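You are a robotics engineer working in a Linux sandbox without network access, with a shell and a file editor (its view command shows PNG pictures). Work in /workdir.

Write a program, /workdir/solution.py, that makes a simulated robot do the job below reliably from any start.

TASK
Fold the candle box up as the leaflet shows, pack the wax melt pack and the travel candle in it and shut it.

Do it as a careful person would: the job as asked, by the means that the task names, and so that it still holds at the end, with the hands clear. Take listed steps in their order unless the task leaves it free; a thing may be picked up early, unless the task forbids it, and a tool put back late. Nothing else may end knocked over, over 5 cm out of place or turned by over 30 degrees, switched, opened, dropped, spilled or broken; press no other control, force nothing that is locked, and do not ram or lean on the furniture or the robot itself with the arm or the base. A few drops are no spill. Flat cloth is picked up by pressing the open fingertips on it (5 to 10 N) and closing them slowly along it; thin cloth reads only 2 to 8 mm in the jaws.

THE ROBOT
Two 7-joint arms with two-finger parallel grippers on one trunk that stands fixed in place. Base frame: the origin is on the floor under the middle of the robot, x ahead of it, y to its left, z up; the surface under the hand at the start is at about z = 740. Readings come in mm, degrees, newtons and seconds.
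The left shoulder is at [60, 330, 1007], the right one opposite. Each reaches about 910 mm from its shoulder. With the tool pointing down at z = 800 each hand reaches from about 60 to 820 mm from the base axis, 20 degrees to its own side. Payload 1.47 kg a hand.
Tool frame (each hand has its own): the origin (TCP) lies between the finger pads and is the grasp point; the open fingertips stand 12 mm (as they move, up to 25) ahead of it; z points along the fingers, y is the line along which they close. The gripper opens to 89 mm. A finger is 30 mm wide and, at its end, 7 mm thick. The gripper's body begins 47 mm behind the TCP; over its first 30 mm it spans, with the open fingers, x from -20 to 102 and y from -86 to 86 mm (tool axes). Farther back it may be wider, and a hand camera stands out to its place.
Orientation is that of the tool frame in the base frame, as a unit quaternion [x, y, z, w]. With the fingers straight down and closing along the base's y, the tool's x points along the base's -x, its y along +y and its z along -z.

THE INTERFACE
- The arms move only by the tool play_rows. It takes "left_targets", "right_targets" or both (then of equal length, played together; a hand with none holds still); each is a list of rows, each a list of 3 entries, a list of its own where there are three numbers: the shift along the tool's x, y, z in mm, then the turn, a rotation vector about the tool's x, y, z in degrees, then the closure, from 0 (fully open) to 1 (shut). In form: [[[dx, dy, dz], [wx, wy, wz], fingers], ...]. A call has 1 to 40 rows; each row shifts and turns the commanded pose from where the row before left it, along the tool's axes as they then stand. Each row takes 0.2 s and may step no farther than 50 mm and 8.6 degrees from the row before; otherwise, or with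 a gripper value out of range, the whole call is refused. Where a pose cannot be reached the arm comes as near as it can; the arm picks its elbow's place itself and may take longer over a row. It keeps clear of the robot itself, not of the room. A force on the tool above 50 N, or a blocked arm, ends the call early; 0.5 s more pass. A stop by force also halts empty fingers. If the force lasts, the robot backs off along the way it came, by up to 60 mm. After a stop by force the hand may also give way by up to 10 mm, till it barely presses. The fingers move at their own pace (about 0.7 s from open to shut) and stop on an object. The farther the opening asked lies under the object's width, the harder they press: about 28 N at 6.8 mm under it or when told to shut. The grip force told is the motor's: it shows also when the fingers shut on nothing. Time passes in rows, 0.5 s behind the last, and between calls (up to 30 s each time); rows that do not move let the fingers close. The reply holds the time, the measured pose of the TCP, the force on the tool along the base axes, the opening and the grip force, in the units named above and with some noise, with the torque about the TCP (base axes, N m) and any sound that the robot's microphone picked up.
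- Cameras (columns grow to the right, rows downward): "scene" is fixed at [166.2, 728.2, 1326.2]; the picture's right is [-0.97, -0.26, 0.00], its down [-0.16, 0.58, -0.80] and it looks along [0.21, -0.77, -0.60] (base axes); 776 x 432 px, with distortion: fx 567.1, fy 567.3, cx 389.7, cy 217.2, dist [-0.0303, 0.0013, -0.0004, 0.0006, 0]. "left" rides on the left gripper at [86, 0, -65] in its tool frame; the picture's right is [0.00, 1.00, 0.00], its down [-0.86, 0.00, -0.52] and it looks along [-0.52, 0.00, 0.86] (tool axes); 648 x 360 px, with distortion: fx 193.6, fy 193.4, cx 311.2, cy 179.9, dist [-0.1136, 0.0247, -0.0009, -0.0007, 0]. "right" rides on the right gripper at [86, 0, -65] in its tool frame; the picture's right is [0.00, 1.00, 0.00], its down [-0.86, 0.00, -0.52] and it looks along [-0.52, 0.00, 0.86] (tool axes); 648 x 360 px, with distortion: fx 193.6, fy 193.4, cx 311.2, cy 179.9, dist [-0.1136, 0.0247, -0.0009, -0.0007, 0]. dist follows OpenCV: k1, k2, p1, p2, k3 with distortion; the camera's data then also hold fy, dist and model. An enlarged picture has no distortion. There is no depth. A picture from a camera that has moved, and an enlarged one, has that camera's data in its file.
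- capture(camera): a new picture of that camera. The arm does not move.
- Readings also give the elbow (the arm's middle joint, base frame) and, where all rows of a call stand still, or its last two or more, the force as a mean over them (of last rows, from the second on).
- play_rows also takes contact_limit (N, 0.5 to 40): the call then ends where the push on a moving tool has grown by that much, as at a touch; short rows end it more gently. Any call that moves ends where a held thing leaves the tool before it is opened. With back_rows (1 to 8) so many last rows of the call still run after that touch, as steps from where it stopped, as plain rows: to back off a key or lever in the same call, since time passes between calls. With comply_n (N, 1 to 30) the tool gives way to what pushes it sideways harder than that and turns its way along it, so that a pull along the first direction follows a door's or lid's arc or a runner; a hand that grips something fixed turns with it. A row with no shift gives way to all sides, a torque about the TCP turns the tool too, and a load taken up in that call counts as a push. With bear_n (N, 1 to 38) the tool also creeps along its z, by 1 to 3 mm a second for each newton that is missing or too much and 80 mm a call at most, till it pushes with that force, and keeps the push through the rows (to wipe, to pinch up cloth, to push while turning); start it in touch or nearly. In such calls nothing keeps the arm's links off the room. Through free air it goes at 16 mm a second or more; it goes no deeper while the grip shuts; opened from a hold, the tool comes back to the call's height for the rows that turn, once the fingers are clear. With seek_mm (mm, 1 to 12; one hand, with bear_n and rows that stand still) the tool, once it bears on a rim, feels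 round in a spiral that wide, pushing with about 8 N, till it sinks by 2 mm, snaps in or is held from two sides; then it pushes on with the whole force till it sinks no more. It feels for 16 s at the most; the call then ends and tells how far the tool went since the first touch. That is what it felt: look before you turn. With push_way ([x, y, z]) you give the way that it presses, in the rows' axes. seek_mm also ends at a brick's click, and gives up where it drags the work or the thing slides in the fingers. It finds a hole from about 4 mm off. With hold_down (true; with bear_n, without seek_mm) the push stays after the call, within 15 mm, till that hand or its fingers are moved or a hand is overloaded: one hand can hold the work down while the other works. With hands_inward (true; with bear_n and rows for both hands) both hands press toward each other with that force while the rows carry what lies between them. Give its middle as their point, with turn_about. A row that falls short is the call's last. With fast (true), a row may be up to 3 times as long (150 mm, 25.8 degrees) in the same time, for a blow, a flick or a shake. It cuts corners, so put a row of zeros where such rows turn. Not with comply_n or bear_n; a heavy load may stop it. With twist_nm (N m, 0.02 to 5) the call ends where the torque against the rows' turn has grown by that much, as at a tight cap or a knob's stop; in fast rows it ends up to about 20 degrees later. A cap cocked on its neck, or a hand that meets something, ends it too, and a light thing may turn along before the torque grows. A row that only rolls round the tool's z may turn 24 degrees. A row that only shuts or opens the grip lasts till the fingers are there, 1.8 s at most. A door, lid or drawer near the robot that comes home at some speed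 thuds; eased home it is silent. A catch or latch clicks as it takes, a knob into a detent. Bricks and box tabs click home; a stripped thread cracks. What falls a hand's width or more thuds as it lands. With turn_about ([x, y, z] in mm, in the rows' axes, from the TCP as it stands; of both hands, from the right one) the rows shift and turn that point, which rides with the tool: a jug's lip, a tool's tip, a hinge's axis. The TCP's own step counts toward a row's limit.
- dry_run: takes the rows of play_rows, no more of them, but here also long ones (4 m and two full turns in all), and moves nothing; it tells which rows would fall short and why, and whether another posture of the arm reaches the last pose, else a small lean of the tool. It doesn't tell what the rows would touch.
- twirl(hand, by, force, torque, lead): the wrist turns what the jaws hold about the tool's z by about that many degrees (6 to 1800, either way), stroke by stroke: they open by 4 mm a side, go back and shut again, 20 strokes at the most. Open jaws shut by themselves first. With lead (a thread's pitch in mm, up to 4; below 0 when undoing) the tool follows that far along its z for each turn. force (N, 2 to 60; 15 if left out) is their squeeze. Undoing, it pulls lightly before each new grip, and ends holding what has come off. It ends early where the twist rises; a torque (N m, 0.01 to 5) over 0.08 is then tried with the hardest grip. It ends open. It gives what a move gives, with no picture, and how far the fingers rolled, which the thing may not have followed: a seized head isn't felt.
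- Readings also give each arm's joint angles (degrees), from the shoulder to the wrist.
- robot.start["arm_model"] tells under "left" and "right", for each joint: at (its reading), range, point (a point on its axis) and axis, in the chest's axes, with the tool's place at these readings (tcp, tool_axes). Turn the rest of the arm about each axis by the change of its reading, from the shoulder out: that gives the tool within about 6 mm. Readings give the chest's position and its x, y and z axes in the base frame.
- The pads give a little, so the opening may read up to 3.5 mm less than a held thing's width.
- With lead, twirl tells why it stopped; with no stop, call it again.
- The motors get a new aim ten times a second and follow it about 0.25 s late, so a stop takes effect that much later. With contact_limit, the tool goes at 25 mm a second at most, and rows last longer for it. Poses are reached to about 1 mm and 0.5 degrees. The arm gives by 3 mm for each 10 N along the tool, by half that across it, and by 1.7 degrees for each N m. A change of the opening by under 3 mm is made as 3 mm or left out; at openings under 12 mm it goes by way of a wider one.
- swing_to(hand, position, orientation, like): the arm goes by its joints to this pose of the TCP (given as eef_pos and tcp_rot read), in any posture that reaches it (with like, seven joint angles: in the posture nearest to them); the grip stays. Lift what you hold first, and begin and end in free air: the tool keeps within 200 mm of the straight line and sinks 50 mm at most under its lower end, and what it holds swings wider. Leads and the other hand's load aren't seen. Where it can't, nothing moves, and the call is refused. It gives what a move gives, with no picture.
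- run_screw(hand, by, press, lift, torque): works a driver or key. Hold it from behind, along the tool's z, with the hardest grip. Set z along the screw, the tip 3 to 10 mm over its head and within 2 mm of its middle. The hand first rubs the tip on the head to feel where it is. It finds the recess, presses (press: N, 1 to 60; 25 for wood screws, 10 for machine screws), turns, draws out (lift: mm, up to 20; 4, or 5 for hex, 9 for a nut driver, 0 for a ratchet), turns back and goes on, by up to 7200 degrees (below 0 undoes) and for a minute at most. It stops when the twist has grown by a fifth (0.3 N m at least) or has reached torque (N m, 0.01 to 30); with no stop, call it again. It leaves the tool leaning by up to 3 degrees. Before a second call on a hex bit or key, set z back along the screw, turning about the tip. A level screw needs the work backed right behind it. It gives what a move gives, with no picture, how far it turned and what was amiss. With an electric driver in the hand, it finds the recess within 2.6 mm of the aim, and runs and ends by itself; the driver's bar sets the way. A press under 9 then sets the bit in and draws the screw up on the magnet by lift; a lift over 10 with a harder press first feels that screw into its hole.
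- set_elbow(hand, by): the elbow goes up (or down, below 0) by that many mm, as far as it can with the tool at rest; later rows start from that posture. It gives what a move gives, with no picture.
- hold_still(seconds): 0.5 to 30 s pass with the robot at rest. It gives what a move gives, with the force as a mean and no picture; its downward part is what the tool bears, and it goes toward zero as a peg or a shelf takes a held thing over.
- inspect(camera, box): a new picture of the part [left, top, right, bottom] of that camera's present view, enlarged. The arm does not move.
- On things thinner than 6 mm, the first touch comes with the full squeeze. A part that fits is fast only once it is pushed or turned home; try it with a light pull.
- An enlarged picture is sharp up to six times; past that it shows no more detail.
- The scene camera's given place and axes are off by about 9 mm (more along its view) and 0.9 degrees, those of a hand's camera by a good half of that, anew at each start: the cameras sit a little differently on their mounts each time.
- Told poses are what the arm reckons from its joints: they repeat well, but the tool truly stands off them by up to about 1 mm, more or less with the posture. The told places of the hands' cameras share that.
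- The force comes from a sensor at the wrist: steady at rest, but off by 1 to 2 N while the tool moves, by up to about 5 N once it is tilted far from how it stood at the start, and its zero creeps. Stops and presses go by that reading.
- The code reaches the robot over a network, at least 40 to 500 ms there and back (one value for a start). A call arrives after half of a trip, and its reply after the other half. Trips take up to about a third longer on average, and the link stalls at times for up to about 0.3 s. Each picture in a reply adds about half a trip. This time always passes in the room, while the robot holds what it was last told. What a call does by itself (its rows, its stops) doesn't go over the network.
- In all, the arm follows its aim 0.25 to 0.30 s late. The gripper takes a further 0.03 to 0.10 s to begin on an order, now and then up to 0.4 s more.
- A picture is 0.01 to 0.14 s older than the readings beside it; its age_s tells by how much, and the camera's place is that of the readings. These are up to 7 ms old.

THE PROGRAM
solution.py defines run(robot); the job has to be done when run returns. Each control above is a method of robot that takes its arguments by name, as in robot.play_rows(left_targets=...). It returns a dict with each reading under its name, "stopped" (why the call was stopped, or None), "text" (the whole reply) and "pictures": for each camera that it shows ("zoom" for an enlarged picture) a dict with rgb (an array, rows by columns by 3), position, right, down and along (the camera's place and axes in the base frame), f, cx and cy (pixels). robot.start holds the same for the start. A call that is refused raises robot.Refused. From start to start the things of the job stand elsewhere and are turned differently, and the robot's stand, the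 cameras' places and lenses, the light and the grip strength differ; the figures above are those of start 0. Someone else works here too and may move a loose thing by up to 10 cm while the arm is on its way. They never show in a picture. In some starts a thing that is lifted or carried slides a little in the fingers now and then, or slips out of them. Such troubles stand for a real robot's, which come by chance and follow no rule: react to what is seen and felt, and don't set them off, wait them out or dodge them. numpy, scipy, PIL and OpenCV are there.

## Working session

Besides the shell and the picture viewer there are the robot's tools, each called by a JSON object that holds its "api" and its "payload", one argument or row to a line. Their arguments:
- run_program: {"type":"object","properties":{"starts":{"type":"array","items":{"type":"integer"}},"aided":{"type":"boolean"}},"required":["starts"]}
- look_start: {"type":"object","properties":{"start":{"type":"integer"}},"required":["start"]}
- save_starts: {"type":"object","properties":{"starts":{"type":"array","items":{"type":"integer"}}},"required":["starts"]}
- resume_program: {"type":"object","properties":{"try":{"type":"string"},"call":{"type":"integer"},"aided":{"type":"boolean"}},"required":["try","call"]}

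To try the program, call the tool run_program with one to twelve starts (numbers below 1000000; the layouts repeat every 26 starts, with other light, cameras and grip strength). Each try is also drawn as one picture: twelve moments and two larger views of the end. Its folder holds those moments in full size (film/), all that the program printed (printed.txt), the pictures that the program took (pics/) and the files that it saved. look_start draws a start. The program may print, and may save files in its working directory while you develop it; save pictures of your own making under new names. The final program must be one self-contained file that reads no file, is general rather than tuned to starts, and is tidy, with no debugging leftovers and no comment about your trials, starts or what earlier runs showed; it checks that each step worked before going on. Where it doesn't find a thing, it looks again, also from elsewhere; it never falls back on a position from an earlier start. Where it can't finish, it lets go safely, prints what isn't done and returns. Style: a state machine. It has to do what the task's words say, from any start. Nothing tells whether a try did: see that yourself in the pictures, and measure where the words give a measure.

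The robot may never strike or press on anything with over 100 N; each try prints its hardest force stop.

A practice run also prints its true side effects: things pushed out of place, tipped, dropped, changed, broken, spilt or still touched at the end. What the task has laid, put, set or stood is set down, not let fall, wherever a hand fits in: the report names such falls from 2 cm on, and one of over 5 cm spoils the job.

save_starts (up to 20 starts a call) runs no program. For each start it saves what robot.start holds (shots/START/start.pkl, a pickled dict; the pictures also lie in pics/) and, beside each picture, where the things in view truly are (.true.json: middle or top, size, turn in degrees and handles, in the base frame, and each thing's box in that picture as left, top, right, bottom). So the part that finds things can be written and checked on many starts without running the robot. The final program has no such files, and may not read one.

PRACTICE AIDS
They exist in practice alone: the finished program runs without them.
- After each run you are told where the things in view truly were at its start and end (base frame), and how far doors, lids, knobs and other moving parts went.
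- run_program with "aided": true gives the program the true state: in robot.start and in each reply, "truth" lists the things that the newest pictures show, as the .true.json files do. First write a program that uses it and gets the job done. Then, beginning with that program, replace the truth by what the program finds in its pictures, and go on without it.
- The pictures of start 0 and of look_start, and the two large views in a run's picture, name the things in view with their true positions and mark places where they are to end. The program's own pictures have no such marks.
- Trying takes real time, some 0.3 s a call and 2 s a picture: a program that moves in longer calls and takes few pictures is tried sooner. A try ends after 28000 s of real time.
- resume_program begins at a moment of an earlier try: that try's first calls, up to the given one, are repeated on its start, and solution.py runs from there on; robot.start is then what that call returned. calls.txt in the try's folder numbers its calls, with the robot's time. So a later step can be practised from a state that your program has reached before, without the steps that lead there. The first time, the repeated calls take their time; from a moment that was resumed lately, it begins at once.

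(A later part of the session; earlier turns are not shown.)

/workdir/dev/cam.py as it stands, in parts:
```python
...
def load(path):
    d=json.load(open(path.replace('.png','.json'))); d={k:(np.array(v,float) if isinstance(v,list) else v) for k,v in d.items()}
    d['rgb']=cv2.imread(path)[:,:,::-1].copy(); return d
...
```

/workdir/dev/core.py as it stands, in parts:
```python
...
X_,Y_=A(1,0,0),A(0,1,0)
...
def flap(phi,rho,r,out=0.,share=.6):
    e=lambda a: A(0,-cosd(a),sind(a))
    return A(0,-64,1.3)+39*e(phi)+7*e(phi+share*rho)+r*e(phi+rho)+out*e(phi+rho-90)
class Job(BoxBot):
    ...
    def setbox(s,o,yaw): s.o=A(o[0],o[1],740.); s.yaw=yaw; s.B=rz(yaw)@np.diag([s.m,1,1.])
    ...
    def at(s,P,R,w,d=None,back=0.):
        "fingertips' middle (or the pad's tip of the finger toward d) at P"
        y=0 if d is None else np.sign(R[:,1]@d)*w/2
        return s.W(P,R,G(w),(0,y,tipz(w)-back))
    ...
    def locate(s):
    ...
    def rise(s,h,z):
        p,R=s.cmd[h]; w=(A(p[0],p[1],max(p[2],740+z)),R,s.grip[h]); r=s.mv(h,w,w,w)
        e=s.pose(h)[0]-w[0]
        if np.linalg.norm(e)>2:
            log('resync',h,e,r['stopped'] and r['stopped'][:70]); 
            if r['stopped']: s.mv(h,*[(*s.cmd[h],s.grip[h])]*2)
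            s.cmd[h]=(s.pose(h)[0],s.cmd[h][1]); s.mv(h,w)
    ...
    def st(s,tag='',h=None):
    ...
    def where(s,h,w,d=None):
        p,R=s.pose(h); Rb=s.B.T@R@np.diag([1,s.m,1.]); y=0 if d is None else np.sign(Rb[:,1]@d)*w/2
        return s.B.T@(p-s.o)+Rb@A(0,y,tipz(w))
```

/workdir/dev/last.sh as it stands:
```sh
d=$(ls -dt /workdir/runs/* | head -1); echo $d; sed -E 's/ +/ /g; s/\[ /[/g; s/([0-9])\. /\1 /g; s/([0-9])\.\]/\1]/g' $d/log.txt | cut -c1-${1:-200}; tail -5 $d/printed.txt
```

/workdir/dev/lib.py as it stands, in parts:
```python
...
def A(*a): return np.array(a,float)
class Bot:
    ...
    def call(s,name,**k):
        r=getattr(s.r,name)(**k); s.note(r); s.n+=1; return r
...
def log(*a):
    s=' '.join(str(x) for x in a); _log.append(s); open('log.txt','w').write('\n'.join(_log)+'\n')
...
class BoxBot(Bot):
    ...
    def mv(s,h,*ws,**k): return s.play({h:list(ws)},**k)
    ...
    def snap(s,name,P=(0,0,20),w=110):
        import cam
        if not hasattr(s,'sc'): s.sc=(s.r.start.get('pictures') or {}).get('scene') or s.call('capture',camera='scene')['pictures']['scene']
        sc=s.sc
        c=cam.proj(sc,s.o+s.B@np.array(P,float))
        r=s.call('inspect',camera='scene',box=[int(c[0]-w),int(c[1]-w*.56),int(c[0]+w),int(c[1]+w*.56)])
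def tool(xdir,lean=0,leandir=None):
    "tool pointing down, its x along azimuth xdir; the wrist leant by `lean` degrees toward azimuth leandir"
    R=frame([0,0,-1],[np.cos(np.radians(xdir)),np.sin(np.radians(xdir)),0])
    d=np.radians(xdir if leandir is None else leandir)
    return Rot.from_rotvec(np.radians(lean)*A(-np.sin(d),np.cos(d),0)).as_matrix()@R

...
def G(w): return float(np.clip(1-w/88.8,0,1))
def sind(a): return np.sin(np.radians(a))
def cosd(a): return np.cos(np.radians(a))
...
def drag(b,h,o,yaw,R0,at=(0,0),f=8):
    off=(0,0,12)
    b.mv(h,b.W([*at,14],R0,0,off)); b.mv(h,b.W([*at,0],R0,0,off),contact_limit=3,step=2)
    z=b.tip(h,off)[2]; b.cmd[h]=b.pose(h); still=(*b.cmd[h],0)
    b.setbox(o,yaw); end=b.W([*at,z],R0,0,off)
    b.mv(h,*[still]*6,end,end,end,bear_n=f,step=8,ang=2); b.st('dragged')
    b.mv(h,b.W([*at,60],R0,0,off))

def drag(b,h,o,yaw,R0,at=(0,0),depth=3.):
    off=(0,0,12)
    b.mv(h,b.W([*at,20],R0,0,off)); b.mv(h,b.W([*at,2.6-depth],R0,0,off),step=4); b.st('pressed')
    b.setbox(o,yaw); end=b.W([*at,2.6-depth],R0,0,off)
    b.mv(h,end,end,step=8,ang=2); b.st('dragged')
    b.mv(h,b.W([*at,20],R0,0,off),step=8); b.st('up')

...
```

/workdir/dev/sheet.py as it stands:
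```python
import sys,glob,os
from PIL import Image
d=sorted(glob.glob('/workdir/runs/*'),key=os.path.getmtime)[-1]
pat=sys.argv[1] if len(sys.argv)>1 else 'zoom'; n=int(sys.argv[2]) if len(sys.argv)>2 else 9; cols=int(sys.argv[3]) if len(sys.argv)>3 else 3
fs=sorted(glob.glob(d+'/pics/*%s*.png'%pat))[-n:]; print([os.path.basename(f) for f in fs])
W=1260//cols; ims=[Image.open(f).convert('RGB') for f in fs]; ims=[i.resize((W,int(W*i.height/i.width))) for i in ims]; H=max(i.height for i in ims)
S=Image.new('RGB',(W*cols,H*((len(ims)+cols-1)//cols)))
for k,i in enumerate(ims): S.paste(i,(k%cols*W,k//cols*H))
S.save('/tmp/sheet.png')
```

```bash
cd /workdir; sh dev/last.sh 230
```

```text
/workdir/runs/041_start8
locate [432 8.5] 180.1 6
resync right [-1.3 -1.2 -13 ] None
#8 grabbed 2.8 K[0.4 0.8 2.5] RS=90 RBE=83 RFE=82 LBE=83 LS=78 LFE=83 
locate [431 9] 180.0 5
#10 lifted RS=70 box[5 0 34 0 21] 
#12 under box[5 0 34 0 21] 
#13 lowered F[-0.6 -3.2 0.2] K[4.2 6.5 15.9] RS=90 IW=7 WT=8 FW=12 
#14 th90 F[-0.1 -1.4 -0.3] K[2.4 4.4 14.2] WT=6 LFE=88 FW=85 RFE=89 box[-2 1 1 -1 0] 
#15 flat F[1.4 -2 5.8] K[1 3.4 11.9] IW=32 WT=47 LFE=100 FW=92 RFE=104 box[-2 1 0 -1 0] 
#16 shift F[-0.1 -2.1 4.3] K[1.1 3.3 11.9] IW=39 RFE=107 box[-2 1 0 -1 0] 
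#17 th195 [-34.8 -26.9 44.1] F[0 -2.4 6.4] K[0.7 2.9 10.7] IW=44 LS=80 box[-2 1 0 -1 0] 
#18 th210 [-35.6 -25.3 36.6] F[-1 -1 5.6] K[0.8 2.8 11.4] IW=66 LFE=98 WT=42 box[-2 1 0 -1 0] 
#19 th225 [-35.3 -25.3 27.2] F[-1.2 0.8 4.3] K[0.7 2.6 11.4] IW=79 LFE=94 WT=45 LS=82 RFE=94 box[-2 1 0 -1 0] 
#20 th233 [-35 -25.3 20.8] F[-0.7 1 4.3] K[0.3 2.2 10.5] IW=87 RFE=90 box[-2 0 0 -1 0] 
#21 th245 [-35 -29.2 17.5] F[-0.1 1.5 4.4] K[-0 1.7 10.3] IW=95 LFE=89 WT=48 FW=88 LS=84 box[-2 0 0 0 0] 
#22 th258 [-34 -32.8 15.1] F[-0.1 3.7 3.8] K[-0.6 0.9 8.3] IW=102 box[-2 -1 0 0 0] 
#23 th270 [-33 -37.6 13.7] F[0.7 5.2 2.1] K[-0.8 -0.7 7.8] IW=108 box[-2 -3 0 1 0] 
#24 th282 [-32.6 -42 12 ] F[1.3 5.8 1.3] K[-1.3 -2.4 6.7] IW=114 FW=89 LS=86 box[-1 -4 0 1 0] 
#25 stand [-34 -44.7 2.7] F[1.1 2.6 7 ] K[-1.1 -2.5 7.1] IW=122 WT=50 box[-1 -4 0 1 0] 
#26 let go F[0.8 2.3 7.4] RS=87 IW=120 WT=47 box[-2 -7 0 2 0] 
#28 above [54.2 -59.6 54.9] F[1.4 1.7 7.4] box[-2 -8 0 2 0] 
#29 press 47 F[1.3 1.4 7.8] K[0.2 1.3 3.3] box[-2 -8 0 2 0] 
#30 press 44 F[1 1.4 7.4] K[1.9 3.3 9 ] box[-2 -8 0 2 0] 
#31 press 41 F[0.9 1.2 7.2] K[4.1 5.2 15.1] IW=118 box[-2 -8 1 2 0] 
#32 press 38 F[0.9 0.9 7.4] K[5.5 6.4 19.4] IW=116 WT=52 box[-2 -8 1 2 1] 
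#33 off F[1.3 1.1 7.8] box[-2 -8 0 2 0] 
#34 free LS=81 LFE=84 IW=71 FW=53 WT=28 RFE=83 RS=79 box[-2 -22 1 4 0] 
#35 rolled box[-2 -22 1 4 0] 
```

```bash
cd /workdir
cat > solution.py <<'E'
import sys; sys.path.insert(0,'/workdir/dev')
from core import *
def run(robot):
    s=Job(robot); s.setbox((431,7),180); F,K=s.F,s.K; s.st('begin')
    R=tool(180); L=lambda y,z,w: s.at(A(0,y,z),R,w,Y_)
    s.mv(F,L(-52,42.5,0),step=3); s.mv(F,*[L(-52+18*k,42.5,46*k) for k in np.linspace(0,1,9)[1:]],step=5); s.st('opened')
    def C(ps,r,w): return L(-56+r*cosd(ps)+1.3*sind(ps),41-r*sind(ps)+1.3*cosd(ps),w)
    for ps,r in ((15,25),(30,27),(45,29),(62,31)):
        s.mv(F,*[C(ps,r,46)]*2,step=3); s.st('ps%d %s'%(ps,s.where(F,46,Y_)))
    s.mv(F,*[C(62,31,w) for w in np.linspace(46,26,8)]); s.st('near %.1f'%s.last[F+'_grip_width'])
    for w,z in ((21,14),(16,14.5),(12,15),(0,15),(0,12),(0,8)):
        s.mv(F,*[s.at(A(0,-64.5+max(w,9.6)/2,z),R,w)]*3); s.st('w%d %.1f %.1f %s'%(w,s.last[F+'_grip_width'],s.last[F+'_gripper_force'],s.where(F,0)))
    s.mv(F,*[s.at(A(0,-60.5,11),R,24)]*4); s.st('open'); s.rise(F,120); s.st('rolled'); s.snap('a',(0,-50,30),70)
E
```

```text
(no output)
```

{"api": "resume_program", "payload": {
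  "try": "036_start8",
  "call": 137,
  "aided": true
}}

```text
start 8: the program ran to its end; ended at 377 s after 19 calls; force stops 0; side effects: candle box is still touched; candle box right side is still touched; picture: runs/042_start8/film.png
truly, at the start (base frame, mm): candle box middle [436.0, -4.0, 741.0], turned 170.0 degrees; wax melt pack middle [610.0, -216.0, 752.0], turned 137.0 degrees; candle box inside top [436.0, -6.0, 743.0], turned 170.0 degrees; travel candle middle [617.0, 73.0, 754.0], turned -82.0 degrees; candle box lid middle [407.0, -164.0, 741.0], turned to -0.0 degrees (shut 90.0, open 0.0); candle box lid flap middle [393.0, -237.0, 741.0], turned to 0.0 degrees (shut 90.0, open 0.0); candle box left lid wing middle [484.0, -181.0, 741.0], turned to 0.0 degrees (shut 90.0, open 0.0); candle box right lid wing middle [329.0, -152.0, 741.0], turned to 0.0 degrees (shut 90.0, open 0.0); candle box back wall middle [421.0, -87.0, 741.0], turned to -0.0 degrees (shut 90.0, open 0.0); candle box left back ear middle [508.0, -102.0, 741.0], turned to 0.0 degrees (shut 90.0, open 0.0); yellow t-shirt middle [440.0, 286.0, 768.0], its own corners (two of the hem, then the upper outer ends) [[377.0, 304.0, 742.0], [406.0, 217.0, 742.0], [436.0, 190.0, 741.0], [396.0, 368.0, 741.0]], the middle of its top edge [540.0, 265.0, 742.0], 20% lying open; candle box right back ear middle [334.0, -70.0, 741.0], turned to 0.0 degrees (shut 90.0, open 0.0); candle box inner wall middle [459.0, 123.0, 741.0], turned to 0.0 degrees (shut 90.0, open 0.0); candle box wall top middle [455.0, 101.0, 741.0], turned to 0.0 degrees (shut 90.0, open 0.0); candle box right front ear middle [364.0, 95.0, 741.0], turned to -0.0 degrees (shut 90.0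, open 0.0); candle box front wall middle [451.0, 78.0, 741.0], turned to -0.0 degrees (shut 90.0, open 0.0)
truly, at the end (base frame, mm): candle box middle [429.0, 8.0, 742.0], turned -180.0 degrees; wax melt pack middle [610.0, -216.0, 752.0], turned 137.0 degrees; candle box inside top [429.0, 6.0, 743.0], turned -180.0 degrees; travel candle middle [617.0, 73.0, 754.0], turned -82.0 degrees; candle box right side middle [361.0, 7.0, 761.0], turned to 90.1 degrees (shut 90.0, open 0.0); candle box right back ear middle [383.0, -56.0, 761.0], turned to 82.7 degrees (shut 90.0, open 0.0); candle box inner wall middle [429.0, 78.0, 790.0], turned to 33.5 degrees (shut 90.0, open 0.0); candle box right front ear middle [384.0, 69.0, 761.0], turned to 87.0 degrees (shut 90.0, open 0.0); candle box wall top middle [429.0, 94.0, 776.0], turned to 57.6 degrees (shut 90.0, open 0.0); candle box back wall middle [430.0, -76.0, 742.0], turned to 0.0 degrees (shut 90.0, open 0.0); candle box front wall middle [429.0, 84.0, 757.0], turned to 52.4 degrees (shut 90.0, open 0.0); candle box left front ear middle [478.0, 71.0, 765.0], turned to 83.5 degrees (shut 90.0, open 0.0); candle box left back ear middle [480.0, -56.0, 764.0], turned to 82.5 degrees (shut 90.0, open 0.0); candle box left side middle [502.0, 8.0, 761.0], turned to 80.5 degrees (shut 90.0, open 0.0); candle box right lid wing middle [352.0, -158.0, 742.0], turned to 1.2 degrees (shut 90.0, open 0.0); candle box lid middle [430.0, -155.0, 742.0], turned to 0.0 degrees (shut 90.0, open 0.0)
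truly, parts that move: candle box lid turns from 90 (shut) to 0 (open) degrees: -0 at the start, -0 to -0 on the way, 0 at the end; candle box lid flap turns from 90 (shut) to 0 (open) degrees: 0 at the start, 0 to 0 on the way, 0 at the end; candle box left lid wing turns from 90 (shut) to 0 (open) degrees: 0 at the start, 0 to 0 on the way, 0 at the end; candle box right lid wing turns from 90 (shut) to 0 (open) degrees: 0 at the start, 0 to 1.3 on the way, 1.2 at the end; candle box back wall turns from 90 (shut) to 0 (open) degrees: -0 at the start, -0 to -0 on the way, 0 at the end; candle box left back ear turns from 90 (shut) to 0 (open) degrees: 0 at the start, 0 to 82.5 on the way, 82.5 at the end; candle box right back ear turns from 90 (shut) to 0 (open) degrees: 0 at the start, 0 to 82.7 on the way, 82.7 at the end; candle box inner wall turns from 90 (shut) to 0 (open) degrees: 0 at the start, 0 to 59.5 on the way, 33.5 at the end
```

```bash
cd /workdir; sh dev/last.sh 230
```

```text
/workdir/runs/042_start8
#0 begin F[3.2 -0.9 16.5] K[-3.4 0.5 0.9] RS=90 WT=96 IW=2 FW=89 RBE=83 RFE=90 LFE=94 LS=90 LBE=82 box[-1 2 1 -1 0] 
#2 opened F[-0.1 0.3 3.7] K[-1.6 1.6 3.5] IW=6 FW=91 LFE=90 box[1 2 1 0 0] 
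#3 ps15 [1.2 -31.6 29.9] F[1.4 1.7 5.3] K[-1.4 1.5 4.1] WT=98 IW=11 box[1 2 1 0 0] 
#4 ps30 [1.1 -30.6 24.7] F[1.7 4.6 7.4] K[-1.5 0.4 4.5] IW=20 
#5 ps45 [1.1 -32.5 17.3] F[1.4 5.3 6.9] K[-1.1 0.5 6 ] IW=44 
#6 ps62 [1.3 -35.7 11.2] F[2 9.1 8.1] K[-2.4 -3.6 3.9] IW=58 FW=88 box[0 -2 1 1 0] 
#7 near 39.5 F[2.9 2.1 9.7] K[-2.8 -5.7 0.9] box[1 -4 1 1 0] 
#8 w21 39.5 21.2 [1.7 -53.2 10.8] F[3.8 3.2 10 ] K[-3.1 -5.5 0.3] box[1 -3 1 1 0] 
#9 w16 39.2 21.0 [1.7 -53.2 10.9] F[3.5 6.1 8.7] K[-3.2 -5.9 0 ] box[1 -3 1 1 0] 
#10 w12 38.5 18.7 [1.5 -53.8 11.9] F[1.5 9.5 8 ] K[-2.5 -5 2.1] box[1 -3 0 1 0] 
#11 w0 37.4 21.4 [1.7 -54.3 12.8] F[2.5 10.4 9.6] K[-2.5 -5.1 2 ] box[1 -3 1 1 0] 
#12 w0 37.4 22.2 [1.7 -54.4 12.9] F[5.7 8.6 17 ] K[-3.5 -6.2 0.1] box[1 -3 1 1 0] 
#13 w0 38.1 22.7 [1.6 -54.4 12.6] F[8.6 6.4 24.8] K[-3.3 -5.6 1.3] IW=59 box[1 -3 1 1 0] 
#14 open F[6.4 7.9 17.8] K[-2.1 -4.7 3.8] box[1 -3 0 1 0] 
resync left [-2 3.2 -23.7] stopped in row 3 (left hand): the held thing left the tool; the comman
#17 rolled IW=34 RFE=87 WT=58 FW=52 LFE=84 LS=80 
```

```bash
cd /workdir; cat > solution.py <<'E'
import sys; sys.path.insert(0,'/workdir/dev')
from core import *
def run(robot):
    s=Job(robot); s.setbox((431,7),180); F,K=s.F,s.K; s.st('begin')
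    s.call('inspect',camera='left',box=[215,150,405,300]); log(s.last[F+'_grip_width'],s.where(F,0))
    s.call('inspect',camera='right',box=[200,170,648,360])
    for t in s.last['truth']: log(t)
E
```

```text
(no output)
```

{"api": "resume_program", "payload": {
  "try": "042_start8",
  "call": 144,
  "aided": true
}}

```text
start 8: the program ran to its end; ended at 361 s after 2 calls; force stops 0; side effects: candle box is still touched; candle box front is still touched; candle box inner is still touched; candle box right side is still touched; picture: runs/043_start8/film.png
truly, at the start (base frame, mm): candle box middle [436.0, -4.0, 741.0], turned 170.0 degrees; wax melt pack middle [610.0, -216.0, 752.0], turned 137.0 degrees; candle box inside top [436.0, -6.0, 743.0], turned 170.0 degrees; travel candle middle [617.0, 73.0, 754.0], turned -82.0 degrees; candle box lid middle [407.0, -164.0, 741.0], turned to -0.0 degrees (shut 90.0, open 0.0); candle box lid flap middle [393.0, -237.0, 741.0], turned to 0.0 degrees (shut 90.0, open 0.0); candle box left lid wing middle [484.0, -181.0, 741.0], turned to 0.0 degrees (shut 90.0, open 0.0); candle box right lid wing middle [329.0, -152.0, 741.0], turned to 0.0 degrees (shut 90.0, open 0.0); candle box back wall middle [421.0, -87.0, 741.0], turned to -0.0 degrees (shut 90.0, open 0.0); candle box left back ear middle [508.0, -102.0, 741.0], turned to 0.0 degrees (shut 90.0, open 0.0); yellow t-shirt middle [440.0, 286.0, 768.0], its own corners (two of the hem, then the upper outer ends) [[377.0, 304.0, 742.0], [406.0, 217.0, 742.0], [436.0, 190.0, 741.0], [396.0, 368.0, 741.0]], the middle of its top edge [540.0, 265.0, 742.0], 20% lying open; candle box right back ear middle [334.0, -70.0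, 741.0], turned to 0.0 degrees (shut 90.0, open 0.0); candle box inner wall middle [459.0, 123.0, 741.0], turned to 0.0 degrees (shut 90.0, open 0.0); candle box wall top middle [455.0, 101.0, 741.0], turned to 0.0 degrees (shut 90.0, open 0.0); candle box right front ear middle [364.0, 95.0, 741.0], turned to -0.0 degrees (shut 90.0, open 0.0); candle box front wall middle [451.0, 78.0, 741.0], turned to -0.0 degrees (shut 90.0, open 0.0)
truly, at the end (base frame, mm): candle box middle [430.0, 10.0, 741.0], turned -179.0 degrees; wax melt pack middle [610.0, -216.0, 752.0], turned 137.0 degrees; candle box inside top [430.0, 8.0, 743.0], turned -179.0 degrees; travel candle middle [617.0, 73.0, 754.0], turned -82.0 degrees; candle box wall top middle [430.0, 72.0, 780.0], turned to 97.8 degrees (shut 90.0, open 0.0); candle box inner wall middle [430.0, 60.0, 762.0], turned to 58.5 degrees (shut 90.0, open 0.0); candle box front wall middle [430.0, 75.0, 761.0], turned to 88.3 degrees (shut 90.0, open 0.0); candle box right side middle [361.0, 9.0, 761.0], turned to 89.9 degrees (shut 90.0, open 0.0); candle box right back ear middle [384.0, -54.0, 761.0], turned to 82.7 degrees (shut 90.0, open 0.0); candle box left side middle [499.0, 11.0, 761.0], turned to 90.0 degrees (shut 90.0, open 0.0); candle box back wall middle [431.0, -74.0, 741.0], turned to 0.0 degrees (shut 90.0, open 0.0); candle box left back ear middle [478.0, -53.0, 761.0], turned to 82.5 degrees (shut 90.0, open 0.0); candle box right lid wing middle [353.0, -156.0, 742.0], turned to 1.3 degrees (shut 90.0, open 0.0); candle box lid middle [432.0, -152.0, 742.0], turned to 0.0 degrees (shut 90.0, open 0.0); candle box left lid wing middle [511.0, -154.0, 742.0], turned to 1.4 degrees (shut 90.0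, open 0.0); yellow t-shirt middle [439.0, 278.0, 764.0], its own corners (two of the hem, then the upper outer ends) [[376.0, 303.0, 742.0], [399.0, 212.0, 742.0], [438.0, 167.0, 741.0], [396.0, 368.0, 741.0]], the middle of its top edge [540.0, 265.0, 742.0], 22% lying open
truly, parts that move: candle box lid turns from 90 (shut) to 0 (open) degrees: -0 at the start, -0 to -0 on the way, 0 at the end; candle box lid flap turns from 90 (shut) to 0 (open) degrees: 0 at the start, 0 to 0 on the way, 0 at the end; candle box left lid wing turns from 90 (shut) to 0 (open) degrees: 0 at the start, 0 to 1.4 on the way, 1.4 at the end; candle box right lid wing turns from 90 (shut) to 0 (open) degrees: 0 at the start, 0 to 1.3 on the way, 1.3 at the end; candle box back wall turns from 90 (shut) to 0 (open) degrees: -0 at the start, -0 to -0 on the way, 0 at the end; candle box left back ear turns from 90 (shut) to 0 (open) degrees: 0 at the start, 0 to 82.5 on the way, 82.5 at the end; candle box right back ear turns from 90 (shut) to 0 (open) degrees: 0 at the start, 0 to 82.7 on the way, 82.7 at the end; candle box inner wall turns from 90 (shut) to 0 (open) degrees: 0 at the start, 0 to 58.5 on the way, 58.5 at the end
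```

```bash
cd /workdir; sh dev/last.sh 200 | grep -E "wall|begin|^[0-9]"; python dev/sheet.py zoom 2 2
```

```text
#0 begin F[2.9 2.1 9.7] K[-2.8 -5.7 0.9] WT=98 IW=58 FW=88 RS=90 RFE=89 LFE=89 RBE=83 LS=90 LBE=82 box[1 -4 1 1 0] 
39.5 [1.7 -53.9 10.8]
{'name': 'candle box wall top', 'centre': [430.0, 72.0, 780.0], 'moves': 'turns', 'axis': [1.0, 0.01, 0.0], 'pivot': [430.0, 75.0, 780.0], 'now': 97.9, 'shut_open': [90.0, 0.0]}
{'name': 'candle box inner wall', 'centre': [430.0, 60.0, 762.0], 'handles': [[430.0, 56.0, 752.0]], 'moves': 'turns', 'axis': [1.0, 0.01, 0.0], 'pivot': [430.0, 69.0, 780.0], 'now': 58.5, 'shut_open'
{'name': 'candle box front wall', 'centre': [430.0, 75.0, 761.0], 'moves': 'turns', 'axis': [1.0, 0.01, 0.0], 'pivot': [430.0, 74.0, 741.0], 'now': 88.3, 'shut_open': [90.0, 0.0]}
{'name': 'candle box back wall', 'centre': [431.0, -74.0, 742.0], 'moves': 'turns', 'axis': [-1.0, -0.01, 0.0], 'pivot': [431.0, -54.0, 742.0], 'now': -0.0, 'shut_open': [90.0, 0.0]}
['187_zoom.png', '188_zoom.png']
```

View /tmp/sheet.png

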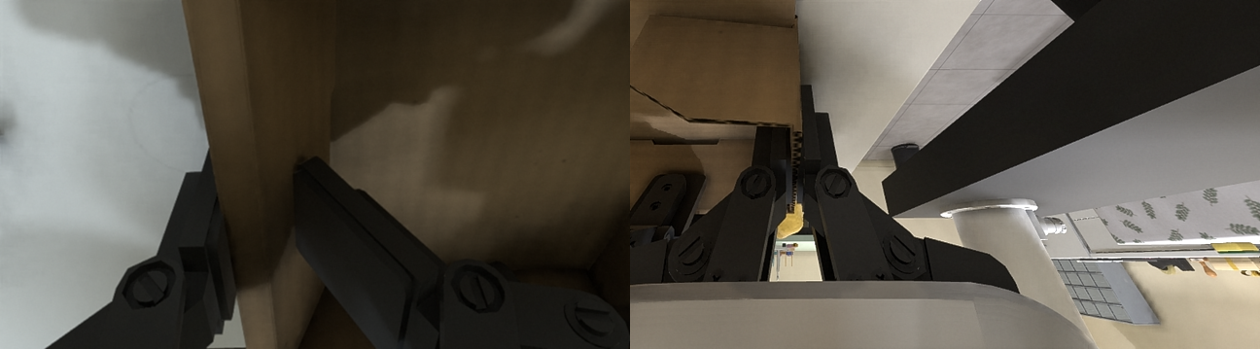

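```bash
cd /workdir
cat > solution.py <<'E'
import sys; sys.path.insert(0,'/workdir/dev')
from core import *
def run(robot):
    s=Job(robot); s.setbox((431,7),180); F,K=s.F,s.K; s.st('begin')
    R=tool(180); L=lambda y,z: s.at(A(0,y,z),R,0)
    p,Rk=s.cmd[K]; s.mv(K,(p-A(0,0,6),Rk,1),step=2); s.st('K down')
    s.mv(F,L(-28,6),L(-31,6),step=3); s.st('low %s'%s.where(F,0))
    way=(s.cmd[F][1].T@(s.B@A(0,-1,0))).tolist()
    def bear(f,dz,n=6):
        p,R=s.cmd[F]; s.mv(F,*[(p+A(0,0,dz*k/n),R,1) for k in range(1,n+1)],bear_n=f,push_way=way); s.st('bear %d %d %s'%(f,dz,s.where(F,0)))
    for f,dz in ((10,0),(13,5),(15,5),(6,-9),(18,5),(18,5),(18,-8)): bear(f,dz)
    p,R=s.cmd[F]; s.mv(F,(p+s.B@A(0,18,3),R,1),step=4); s.st('back'); s.rise(F,120); s.st('rolled'); s.snap('a',(0,-50,30),70)
E
```

```text
(no output)
```

{"api": "resume_program", "payload": {
  "try": "038_start8",
  "call": 142,
  "aided": true
}}

```text
start 8: the program ran to its end; ended at 379 s after 14 calls; force stops 0; side effects: candle box is still touched; candle box right side is still touched; picture: runs/044_start8/film.png
truly, at the start (base frame, mm): candle box middle [436.0, -4.0, 741.0], turned 170.0 degrees; wax melt pack middle [610.0, -216.0, 752.0], turned 137.0 degrees; candle box inside top [436.0, -6.0, 743.0], turned 170.0 degrees; travel candle middle [617.0, 73.0, 754.0], turned -82.0 degrees; candle box lid middle [407.0, -164.0, 741.0], turned to -0.0 degrees (shut 90.0, open 0.0); candle box lid flap middle [393.0, -237.0, 741.0], turned to 0.0 degrees (shut 90.0, open 0.0); candle box left lid wing middle [484.0, -181.0, 741.0], turned to 0.0 degrees (shut 90.0, open 0.0); candle box right lid wing middle [329.0, -152.0, 741.0], turned to 0.0 degrees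 (shut 90.0, open 0.0); candle box back wall middle [421.0, -87.0, 741.0], turned to -0.0 degrees (shut 90.0, open 0.0); candle box left back ear middle [508.0, -102.0, 741.0], turned to 0.0 degrees (shut 90.0, open 0.0); yellow t-shirt middle [440.0, 286.0, 768.0], its own corners (two of the hem, then the upper outer ends) [[377.0, 304.0, 742.0], [406.0, 217.0, 742.0], [436.0, 190.0, 741.0], [396.0, 368.0, 741.0]], the middle of its top edge [540.0, 265.0, 742.0], 20% lying open; candle box right back ear middle [334.0, -70.0, 741.0], turned to 0.0 degrees (shut 90.0, open 0.0); candle box inner wall middle [459.0, 123.0, 741.0], turned to 0.0 degrees (shut 90.0, open 0.0); candle box wall top middle [455.0, 101.0, 741.0], turned to 0.0 degrees (shut 90.0, open 0.0); candle box right front ear middle [364.0, 95.0, 741.0], turned to -0.0 degrees (shut 90.0, open 0.0); candle box front wall middle [451.0, 78.0, 741.0], turned to -0.0 degrees (shut 90.0, open 0.0)
truly, at the end (base frame, mm): candle box middle [431.0, 12.0, 741.0], turned -179.0 degrees; wax melt pack middle [610.0, -216.0, 752.0], turned 137.0 degrees; candle box inside top [431.0, 10.0, 743.0], turned -179.0 degrees; travel candle middle [617.0, 73.0, 754.0], turned -82.0 degrees; candle box right side middle [361.0, 11.0, 761.0], turned to 89.8 degrees (shut 90.0, open 0.0); candle box right back ear middle [384.0, -52.0, 761.0], turned to 82.7 degrees (shut 90.0, open 0.0); candle box inner wall middle [430.0, 82.0, 790.0], turned to 35.0 degrees (shut 90.0, open 0.0); candle box right front ear middle [385.0, 73.0, 761.0], turned to 86.8 degrees (shut 90.0, open 0.0); candle box back wall middle [431.0, -72.0, 742.0], turned to 0.0 degrees (shut 90.0, open 0.0); candle box wall top middle [429.0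, 99.0, 776.0], turned to 58.0 degrees (shut 90.0, open 0.0); candle box front wall middle [430.0, 88.0, 757.0], turned to 52.4 degrees (shut 90.0, open 0.0); candle box left front ear middle [478.0, 76.0, 765.0], turned to 83.5 degrees (shut 90.0, open 0.0); candle box left side middle [503.0, 13.0, 761.0], turned to 80.5 degrees (shut 90.0, open 0.0); candle box left back ear middle [482.0, -51.0, 764.0], turned to 82.5 degrees (shut 90.0, open 0.0); candle box right lid wing middle [354.0, -154.0, 742.0], turned to 1.2 degrees (shut 90.0, open 0.0); candle box lid middle [432.0, -150.0, 742.0], turned to -0.0 degrees (shut 90.0, open 0.0)
truly, parts that move: candle box lid turns from 90 (shut) to 0 (open) degrees: -0 at the start, -0 to -0 on the way, -0 at the end; candle box lid flap turns from 90 (shut) to 0 (open) degrees: 0 at the start, 0 to 0 on the way, 0 at the end; candle box left lid wing turns from 90 (shut) to 0 (open) degrees: 0 at the start, 0 to 0 on the way, 0 at the end; candle box right lid wing turns from 90 (shut) to 0 (open) degrees: 0 at the start, 0 to 1.3 on the way, 1.2 at the end; candle box back wall turns from 90 (shut) to 0 (open) degrees: -0 at the start, -0 to -0 on the way, 0 at the end; candle box left back ear turns from 90 (shut) to 0 (open) degrees: 0 at the start, 0 to 82.5 on the way, 82.5 at the end; candle box right back ear turns from 90 (shut) to 0 (open) degrees: 0 at the start, 0 to 82.7 on the way, 82.7 at the end; candle box inner wall turns from 90 (shut) to 0 (open) degrees: 0 at the start, 0 to 62.1 on the way, 35 at the end
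```

```bash
cd /workdir; sh dev/last.sh 230
```

```text
/workdir/runs/044_start8
#0 begin F[0.1 2.9 4.6] K[-1.1 0.3 4.4] RS=90 IW=50 WT=99 FW=91 RBE=83 LFE=90 RFE=90 LS=90 LBE=82 
#1 K down F[-0 2.6 4.7] K[3.1 2.5 16.2] 
#2 low [1 -29.3 4.9] F[-0 5.2 3.7] K[2.6 1.9 16.1] IW=56 
#3 bear 10 0 [1.3 -33.6 4.9] F[0.7 8.2 2.6] K[0.5 -0.3 14.5] IW=59 FW=88 box[0 -3 0 1 0] 
#4 bear 13 5 [2.2 -39.5 8.3] F[0.7 10.3 -0.6] K[-0.1 -4.8 13.5] WT=97 box[1 -7 0 2 0] 
#5 bear 15 5 [2.6 -44.2 13.3] F[0.5 11.7 -0.7] K[-0.5 -7 12 ] box[2 -9 1 3 0] 
#6 bear 6 -9 [0 -42.6 10.1] F[1.9 7.2 10.1] K[-0.5 -7.1 12.9] box[1 -9 0 3 0] 
#7 bear 18 5 [2.5 -47 10.3] F[0.8 16.2 0 ] K[-0.6 -11.3 11.2] IW=61 box[3 -13 1 4 0] 
#8 bear 18 5 [2.6 -50.6 14.3] F[1.4 15.2 -0.7] K[-0.8 -12.8 9.8] box[3 -15 1 5 0] 
#9 bear 18 -8 [2.7 -51 14 ] F[5.5 16.4 12.1] K[-1.3 -13.3 10.3] box[3 -15 0 5 0] 
#10 back F[-1.9 3.1 3.3] K[1 -7.8 12.1] WT=95 box[3 -10 0 3 0] 
resync left [1.9 12.3 -9.4] None
#12 rolled K[0.4 -3.6 12.6] IW=35 RFE=87 WT=58 FW=52 LFE=84 LS=80 box[1 -5 0 1 0] 
```

```bash
cd /workdir
cat > solution.py <<'E'
import sys; sys.path.insert(0,'/workdir/dev')
from core import *
def run(robot):
    s=Job(robot); s.setbox((431,9),180); F,K=s.F,s.K; s.st('begin')
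    def bear(h,f,way,n=6,**k):
        p,R=s.cmd[h]; s.mv(h,*[(p,R,1)]*n,bear_n=f,push_way=(R.T@s.B@A(*way)/np.linalg.norm(way)).tolist(),**k); s.st('bear %d %s'%(f,s.where(h,0)))
    R=tool(180); s.mv(F,*[s.at(A(-33,-50,4.5),R,0)]*3,step=3); s.st('low %s'%s.where(F,0))
    bear(F,13,(0,-1,0),10)
    bear(F,32,(0,-.35,-1),12,hold_down=True)
    p,Rk=s.cmd[K]; s.mv(K,*[(p,Rk,G(26))]*3); s.st('let go %s'%s.where(F,0)); s.mv(K,(p+A(0,0,75),Rk,G(26))); s.st('%s'%s.where(F,0))
    s.locate()
    R=tool(90,33,0); Z=lambda z: s.at(A(52,-60.5,z),R,0)
    s.mv(K,Z(75),Z(52)); s.st('above %s'%s.where(K,0))
    for f in (20,30,38,38): bear(K,f,(0,0,-1),10)
    s.mv(K,Z(100),step=10); s.st('off')
    p,R=s.cmd[F]; s.mv(F,(p+s.B@A(0,12,18),R,1),step=4); s.st('back'); s.rise(F,120); s.st('rolled'); s.snap('a',(0,-50,30),70)
E
```

```text
(no output)
```

{"api": "resume_program", "payload": {
  "try": "041_start8",
  "call": 132,
  "aided": true
}}

```text
start 8: the program ran to its end; ended at 379 s after 17 calls; force stops 0; side effects: none; picture: runs/045_start8/film.png
truly, at the start (base frame, mm): candle box middle [436.0, -4.0, 741.0], turned 170.0 degrees; wax melt pack middle [610.0, -216.0, 752.0], turned 137.0 degrees; candle box inside top [436.0, -6.0, 743.0], turned 170.0 degrees; travel candle middle [617.0, 73.0, 754.0], turned -82.0 degrees; candle box lid middle [407.0, -164.0, 741.0], turned to -0.0 degrees (shut 90.0, open 0.0); candle box lid flap middle [393.0, -237.0, 741.0], turned to 0.0 degrees (shut 90.0, open 0.0); candle box left lid wing middle [484.0, -181.0, 741.0], turned to 0.0 degrees (shut 90.0, open 0.0); candle box right lid wing middle [329.0, -152.0, 741.0], turned to 0.0 degrees (shut 90.0, open 0.0); candle box back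 wall middle [421.0, -87.0, 741.0], turned to -0.0 degrees (shut 90.0, open 0.0); candle box left back ear middle [508.0, -102.0, 741.0], turned to 0.0 degrees (shut 90.0, open 0.0); yellow t-shirt middle [440.0, 286.0, 768.0], its own corners (two of the hem, then the upper outer ends) [[377.0, 304.0, 742.0], [406.0, 217.0, 742.0], [436.0, 190.0, 741.0], [396.0, 368.0, 741.0]], the middle of its top edge [540.0, 265.0, 742.0], 20% lying open; candle box right back ear middle [334.0, -70.0, 741.0], turned to 0.0 degrees (shut 90.0, open 0.0); candle box inner wall middle [459.0, 123.0, 741.0], turned to 0.0 degrees (shut 90.0, open 0.0); candle box wall top middle [455.0, 101.0, 741.0], turned to 0.0 degrees (shut 90.0, open 0.0); candle box right front ear middle [364.0, 95.0, 741.0], turned to -0.0 degrees (shut 90.0, open 0.0); candle box front wall middle [451.0, 78.0, 741.0], turned to -0.0 degrees (shut 90.0, open 0.0)
truly, at the end (base frame, mm): candle box middle [433.0, 25.0, 742.0], turned -177.0 degrees; wax melt pack middle [610.0, -216.0, 752.0], turned 137.0 degrees; candle box inside top [433.0, 23.0, 743.0], turned -177.0 degrees; travel candle middle [617.0, 73.0, 754.0], turned -82.0 degrees; candle box right front ear middle [385.0, 84.0, 761.0], turned to 89.5 degrees (shut 90.0, open 0.0); candle box wall top middle [430.0, 86.0, 781.0], turned to 89.1 degrees (shut 90.0, open 0.0); candle box right side middle [364.0, 21.0, 761.0], turned to 88.9 degrees (shut 90.0, open 0.0); candle box inner wall middle [430.0, 82.0, 761.0], turned to 89.8 degrees (shut 90.0, open 0.0); candle box front wall middle [430.0, 89.0, 761.0], turned to 89.2 degrees (shut 90.0, open 0.0); candle box left front ear middle [475.0, 88.0, 761.0], turned to 89.5 degrees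 (shut 90.0, open 0.0); candle box left side middle [503.0, 29.0, 761.0], turned to 88.9 degrees (shut 90.0, open 0.0); candle box left back ear middle [484.0, -36.0, 761.0], turned to 82.5 degrees (shut 90.0, open 0.0); candle box right back ear middle [389.0, -41.0, 761.0], turned to 82.7 degrees (shut 90.0, open 0.0); candle box back wall middle [438.0, -59.0, 742.0], turned to -0.0 degrees (shut 90.0, open 0.0); candle box lid middle [442.0, -137.0, 741.0], turned to 0.0 degrees (shut 90.0, open 0.0); candle box left lid wing middle [521.0, -135.0, 742.0], turned to 1.4 degrees (shut 90.0, open 0.0)
truly, parts that move: candle box lid turns from 90 (shut) to 0 (open) degrees: -0 at the start, -0 to -0 on the way, 0 at the end; candle box lid flap turns from 90 (shut) to 0 (open) degrees: 0 at the start, 0 to 0 on the way, 0 at the end; candle box left lid wing turns from 90 (shut) to 0 (open) degrees: 0 at the start, 0 to 1.4 on the way, 1.4 at the end; candle box right lid wing turns from 90 (shut) to 0 (open) degrees: 0 at the start, 0 to 1.3 on the way, 1.3 at the end; candle box back wall turns from 90 (shut) to 0 (open) degrees: -0 at the start, -0 to 0.1 on the way, -0 at the end; candle box left back ear turns from 90 (shut) to 0 (open) degrees: 0 at the start, 0 to 82.6 on the way, 82.5 at the end; candle box right back ear turns from 90 (shut) to 0 (open) degrees: 0 at the start, 0 to 82.7 on the way, 82.7 at the end; candle box inner wall turns from 90 (shut) to 0 (open) degrees: 0 at the start, 0 to 122.2 on the way, 89.8 at the end
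```

```bash
cd /workdir; sh dev/last.sh 230
```

```text
/workdir/runs/045_start8
#0 begin F[1.3 5.8 1.3] K[-1.3 -2.4 6.7] RS=90 LFE=89 IW=114 WT=49 FW=89 RBE=83 LS=86 RFE=90 LBE=82 box[-1 -4 0 1 0] 
#1 low [-33.8 -48.3 6.9] F[1.2 7.2 4.2] K[-1.4 -3.3 7.5] IW=122 WT=56 FW=91 box[-1 -5 0 1 0] 
#2 bear 13 [-32.3 -53.9 6.1] F[2.4 12.1 3.4] K[-2.6 -7.1 6 ] IW=120 WT=59 box[-1 -10 1 3 0] 
#3 bear 32 [-33.7 -54.9 2.5] F[10.5 13.6 29.1] K[-4.1 -9 4.2] IW=118 WT=62 LS=87 box[-1 -11 0 3 0] 
#4 let go [-36.4 -58.8 2.3] F[8.1 7.2 30.5] K[0.4 0 1.6] box[-3 -15 0 3 0] 
#5 [-36.5 -58.8 2.3] F[8.2 7.1 30.5] box[-3 -15 0 3 0] 
locate [434.5 24 ] 182.9 6
#7 above [52.6 -56.6 47.7] F[7.8 6.9 29.8] K[-1.3 0.9 1.7] 
#8 bear 20 [52.7 -56.8 44 ] F[7.4 6.1 29.8] K[3.1 6.4 19.2] IW=99 WT=81 heard: click, click
#9 bear 30 [52.6 -57.1 43.5] F[6.3 5.6 29.8] K[6.7 10.8 31.4] IW=94 FW=89 WT=86 
#10 bear 38 [52.4 -57.3 43.2] F[6.8 4.9 31.8] K[7 12.3 37.4] IW=91 WT=88 LS=89 
#11 bear 38 [52.3 -57.6 43.1] F[6.6 4.8 31.7] K[6.4 11 37.4] 
#12 off F[8 4.8 32.9] 
#13 back F[-1.3 -0.6 3.6] 
resync left [1.3 15.7 -20.2] None
#15 rolled 
```

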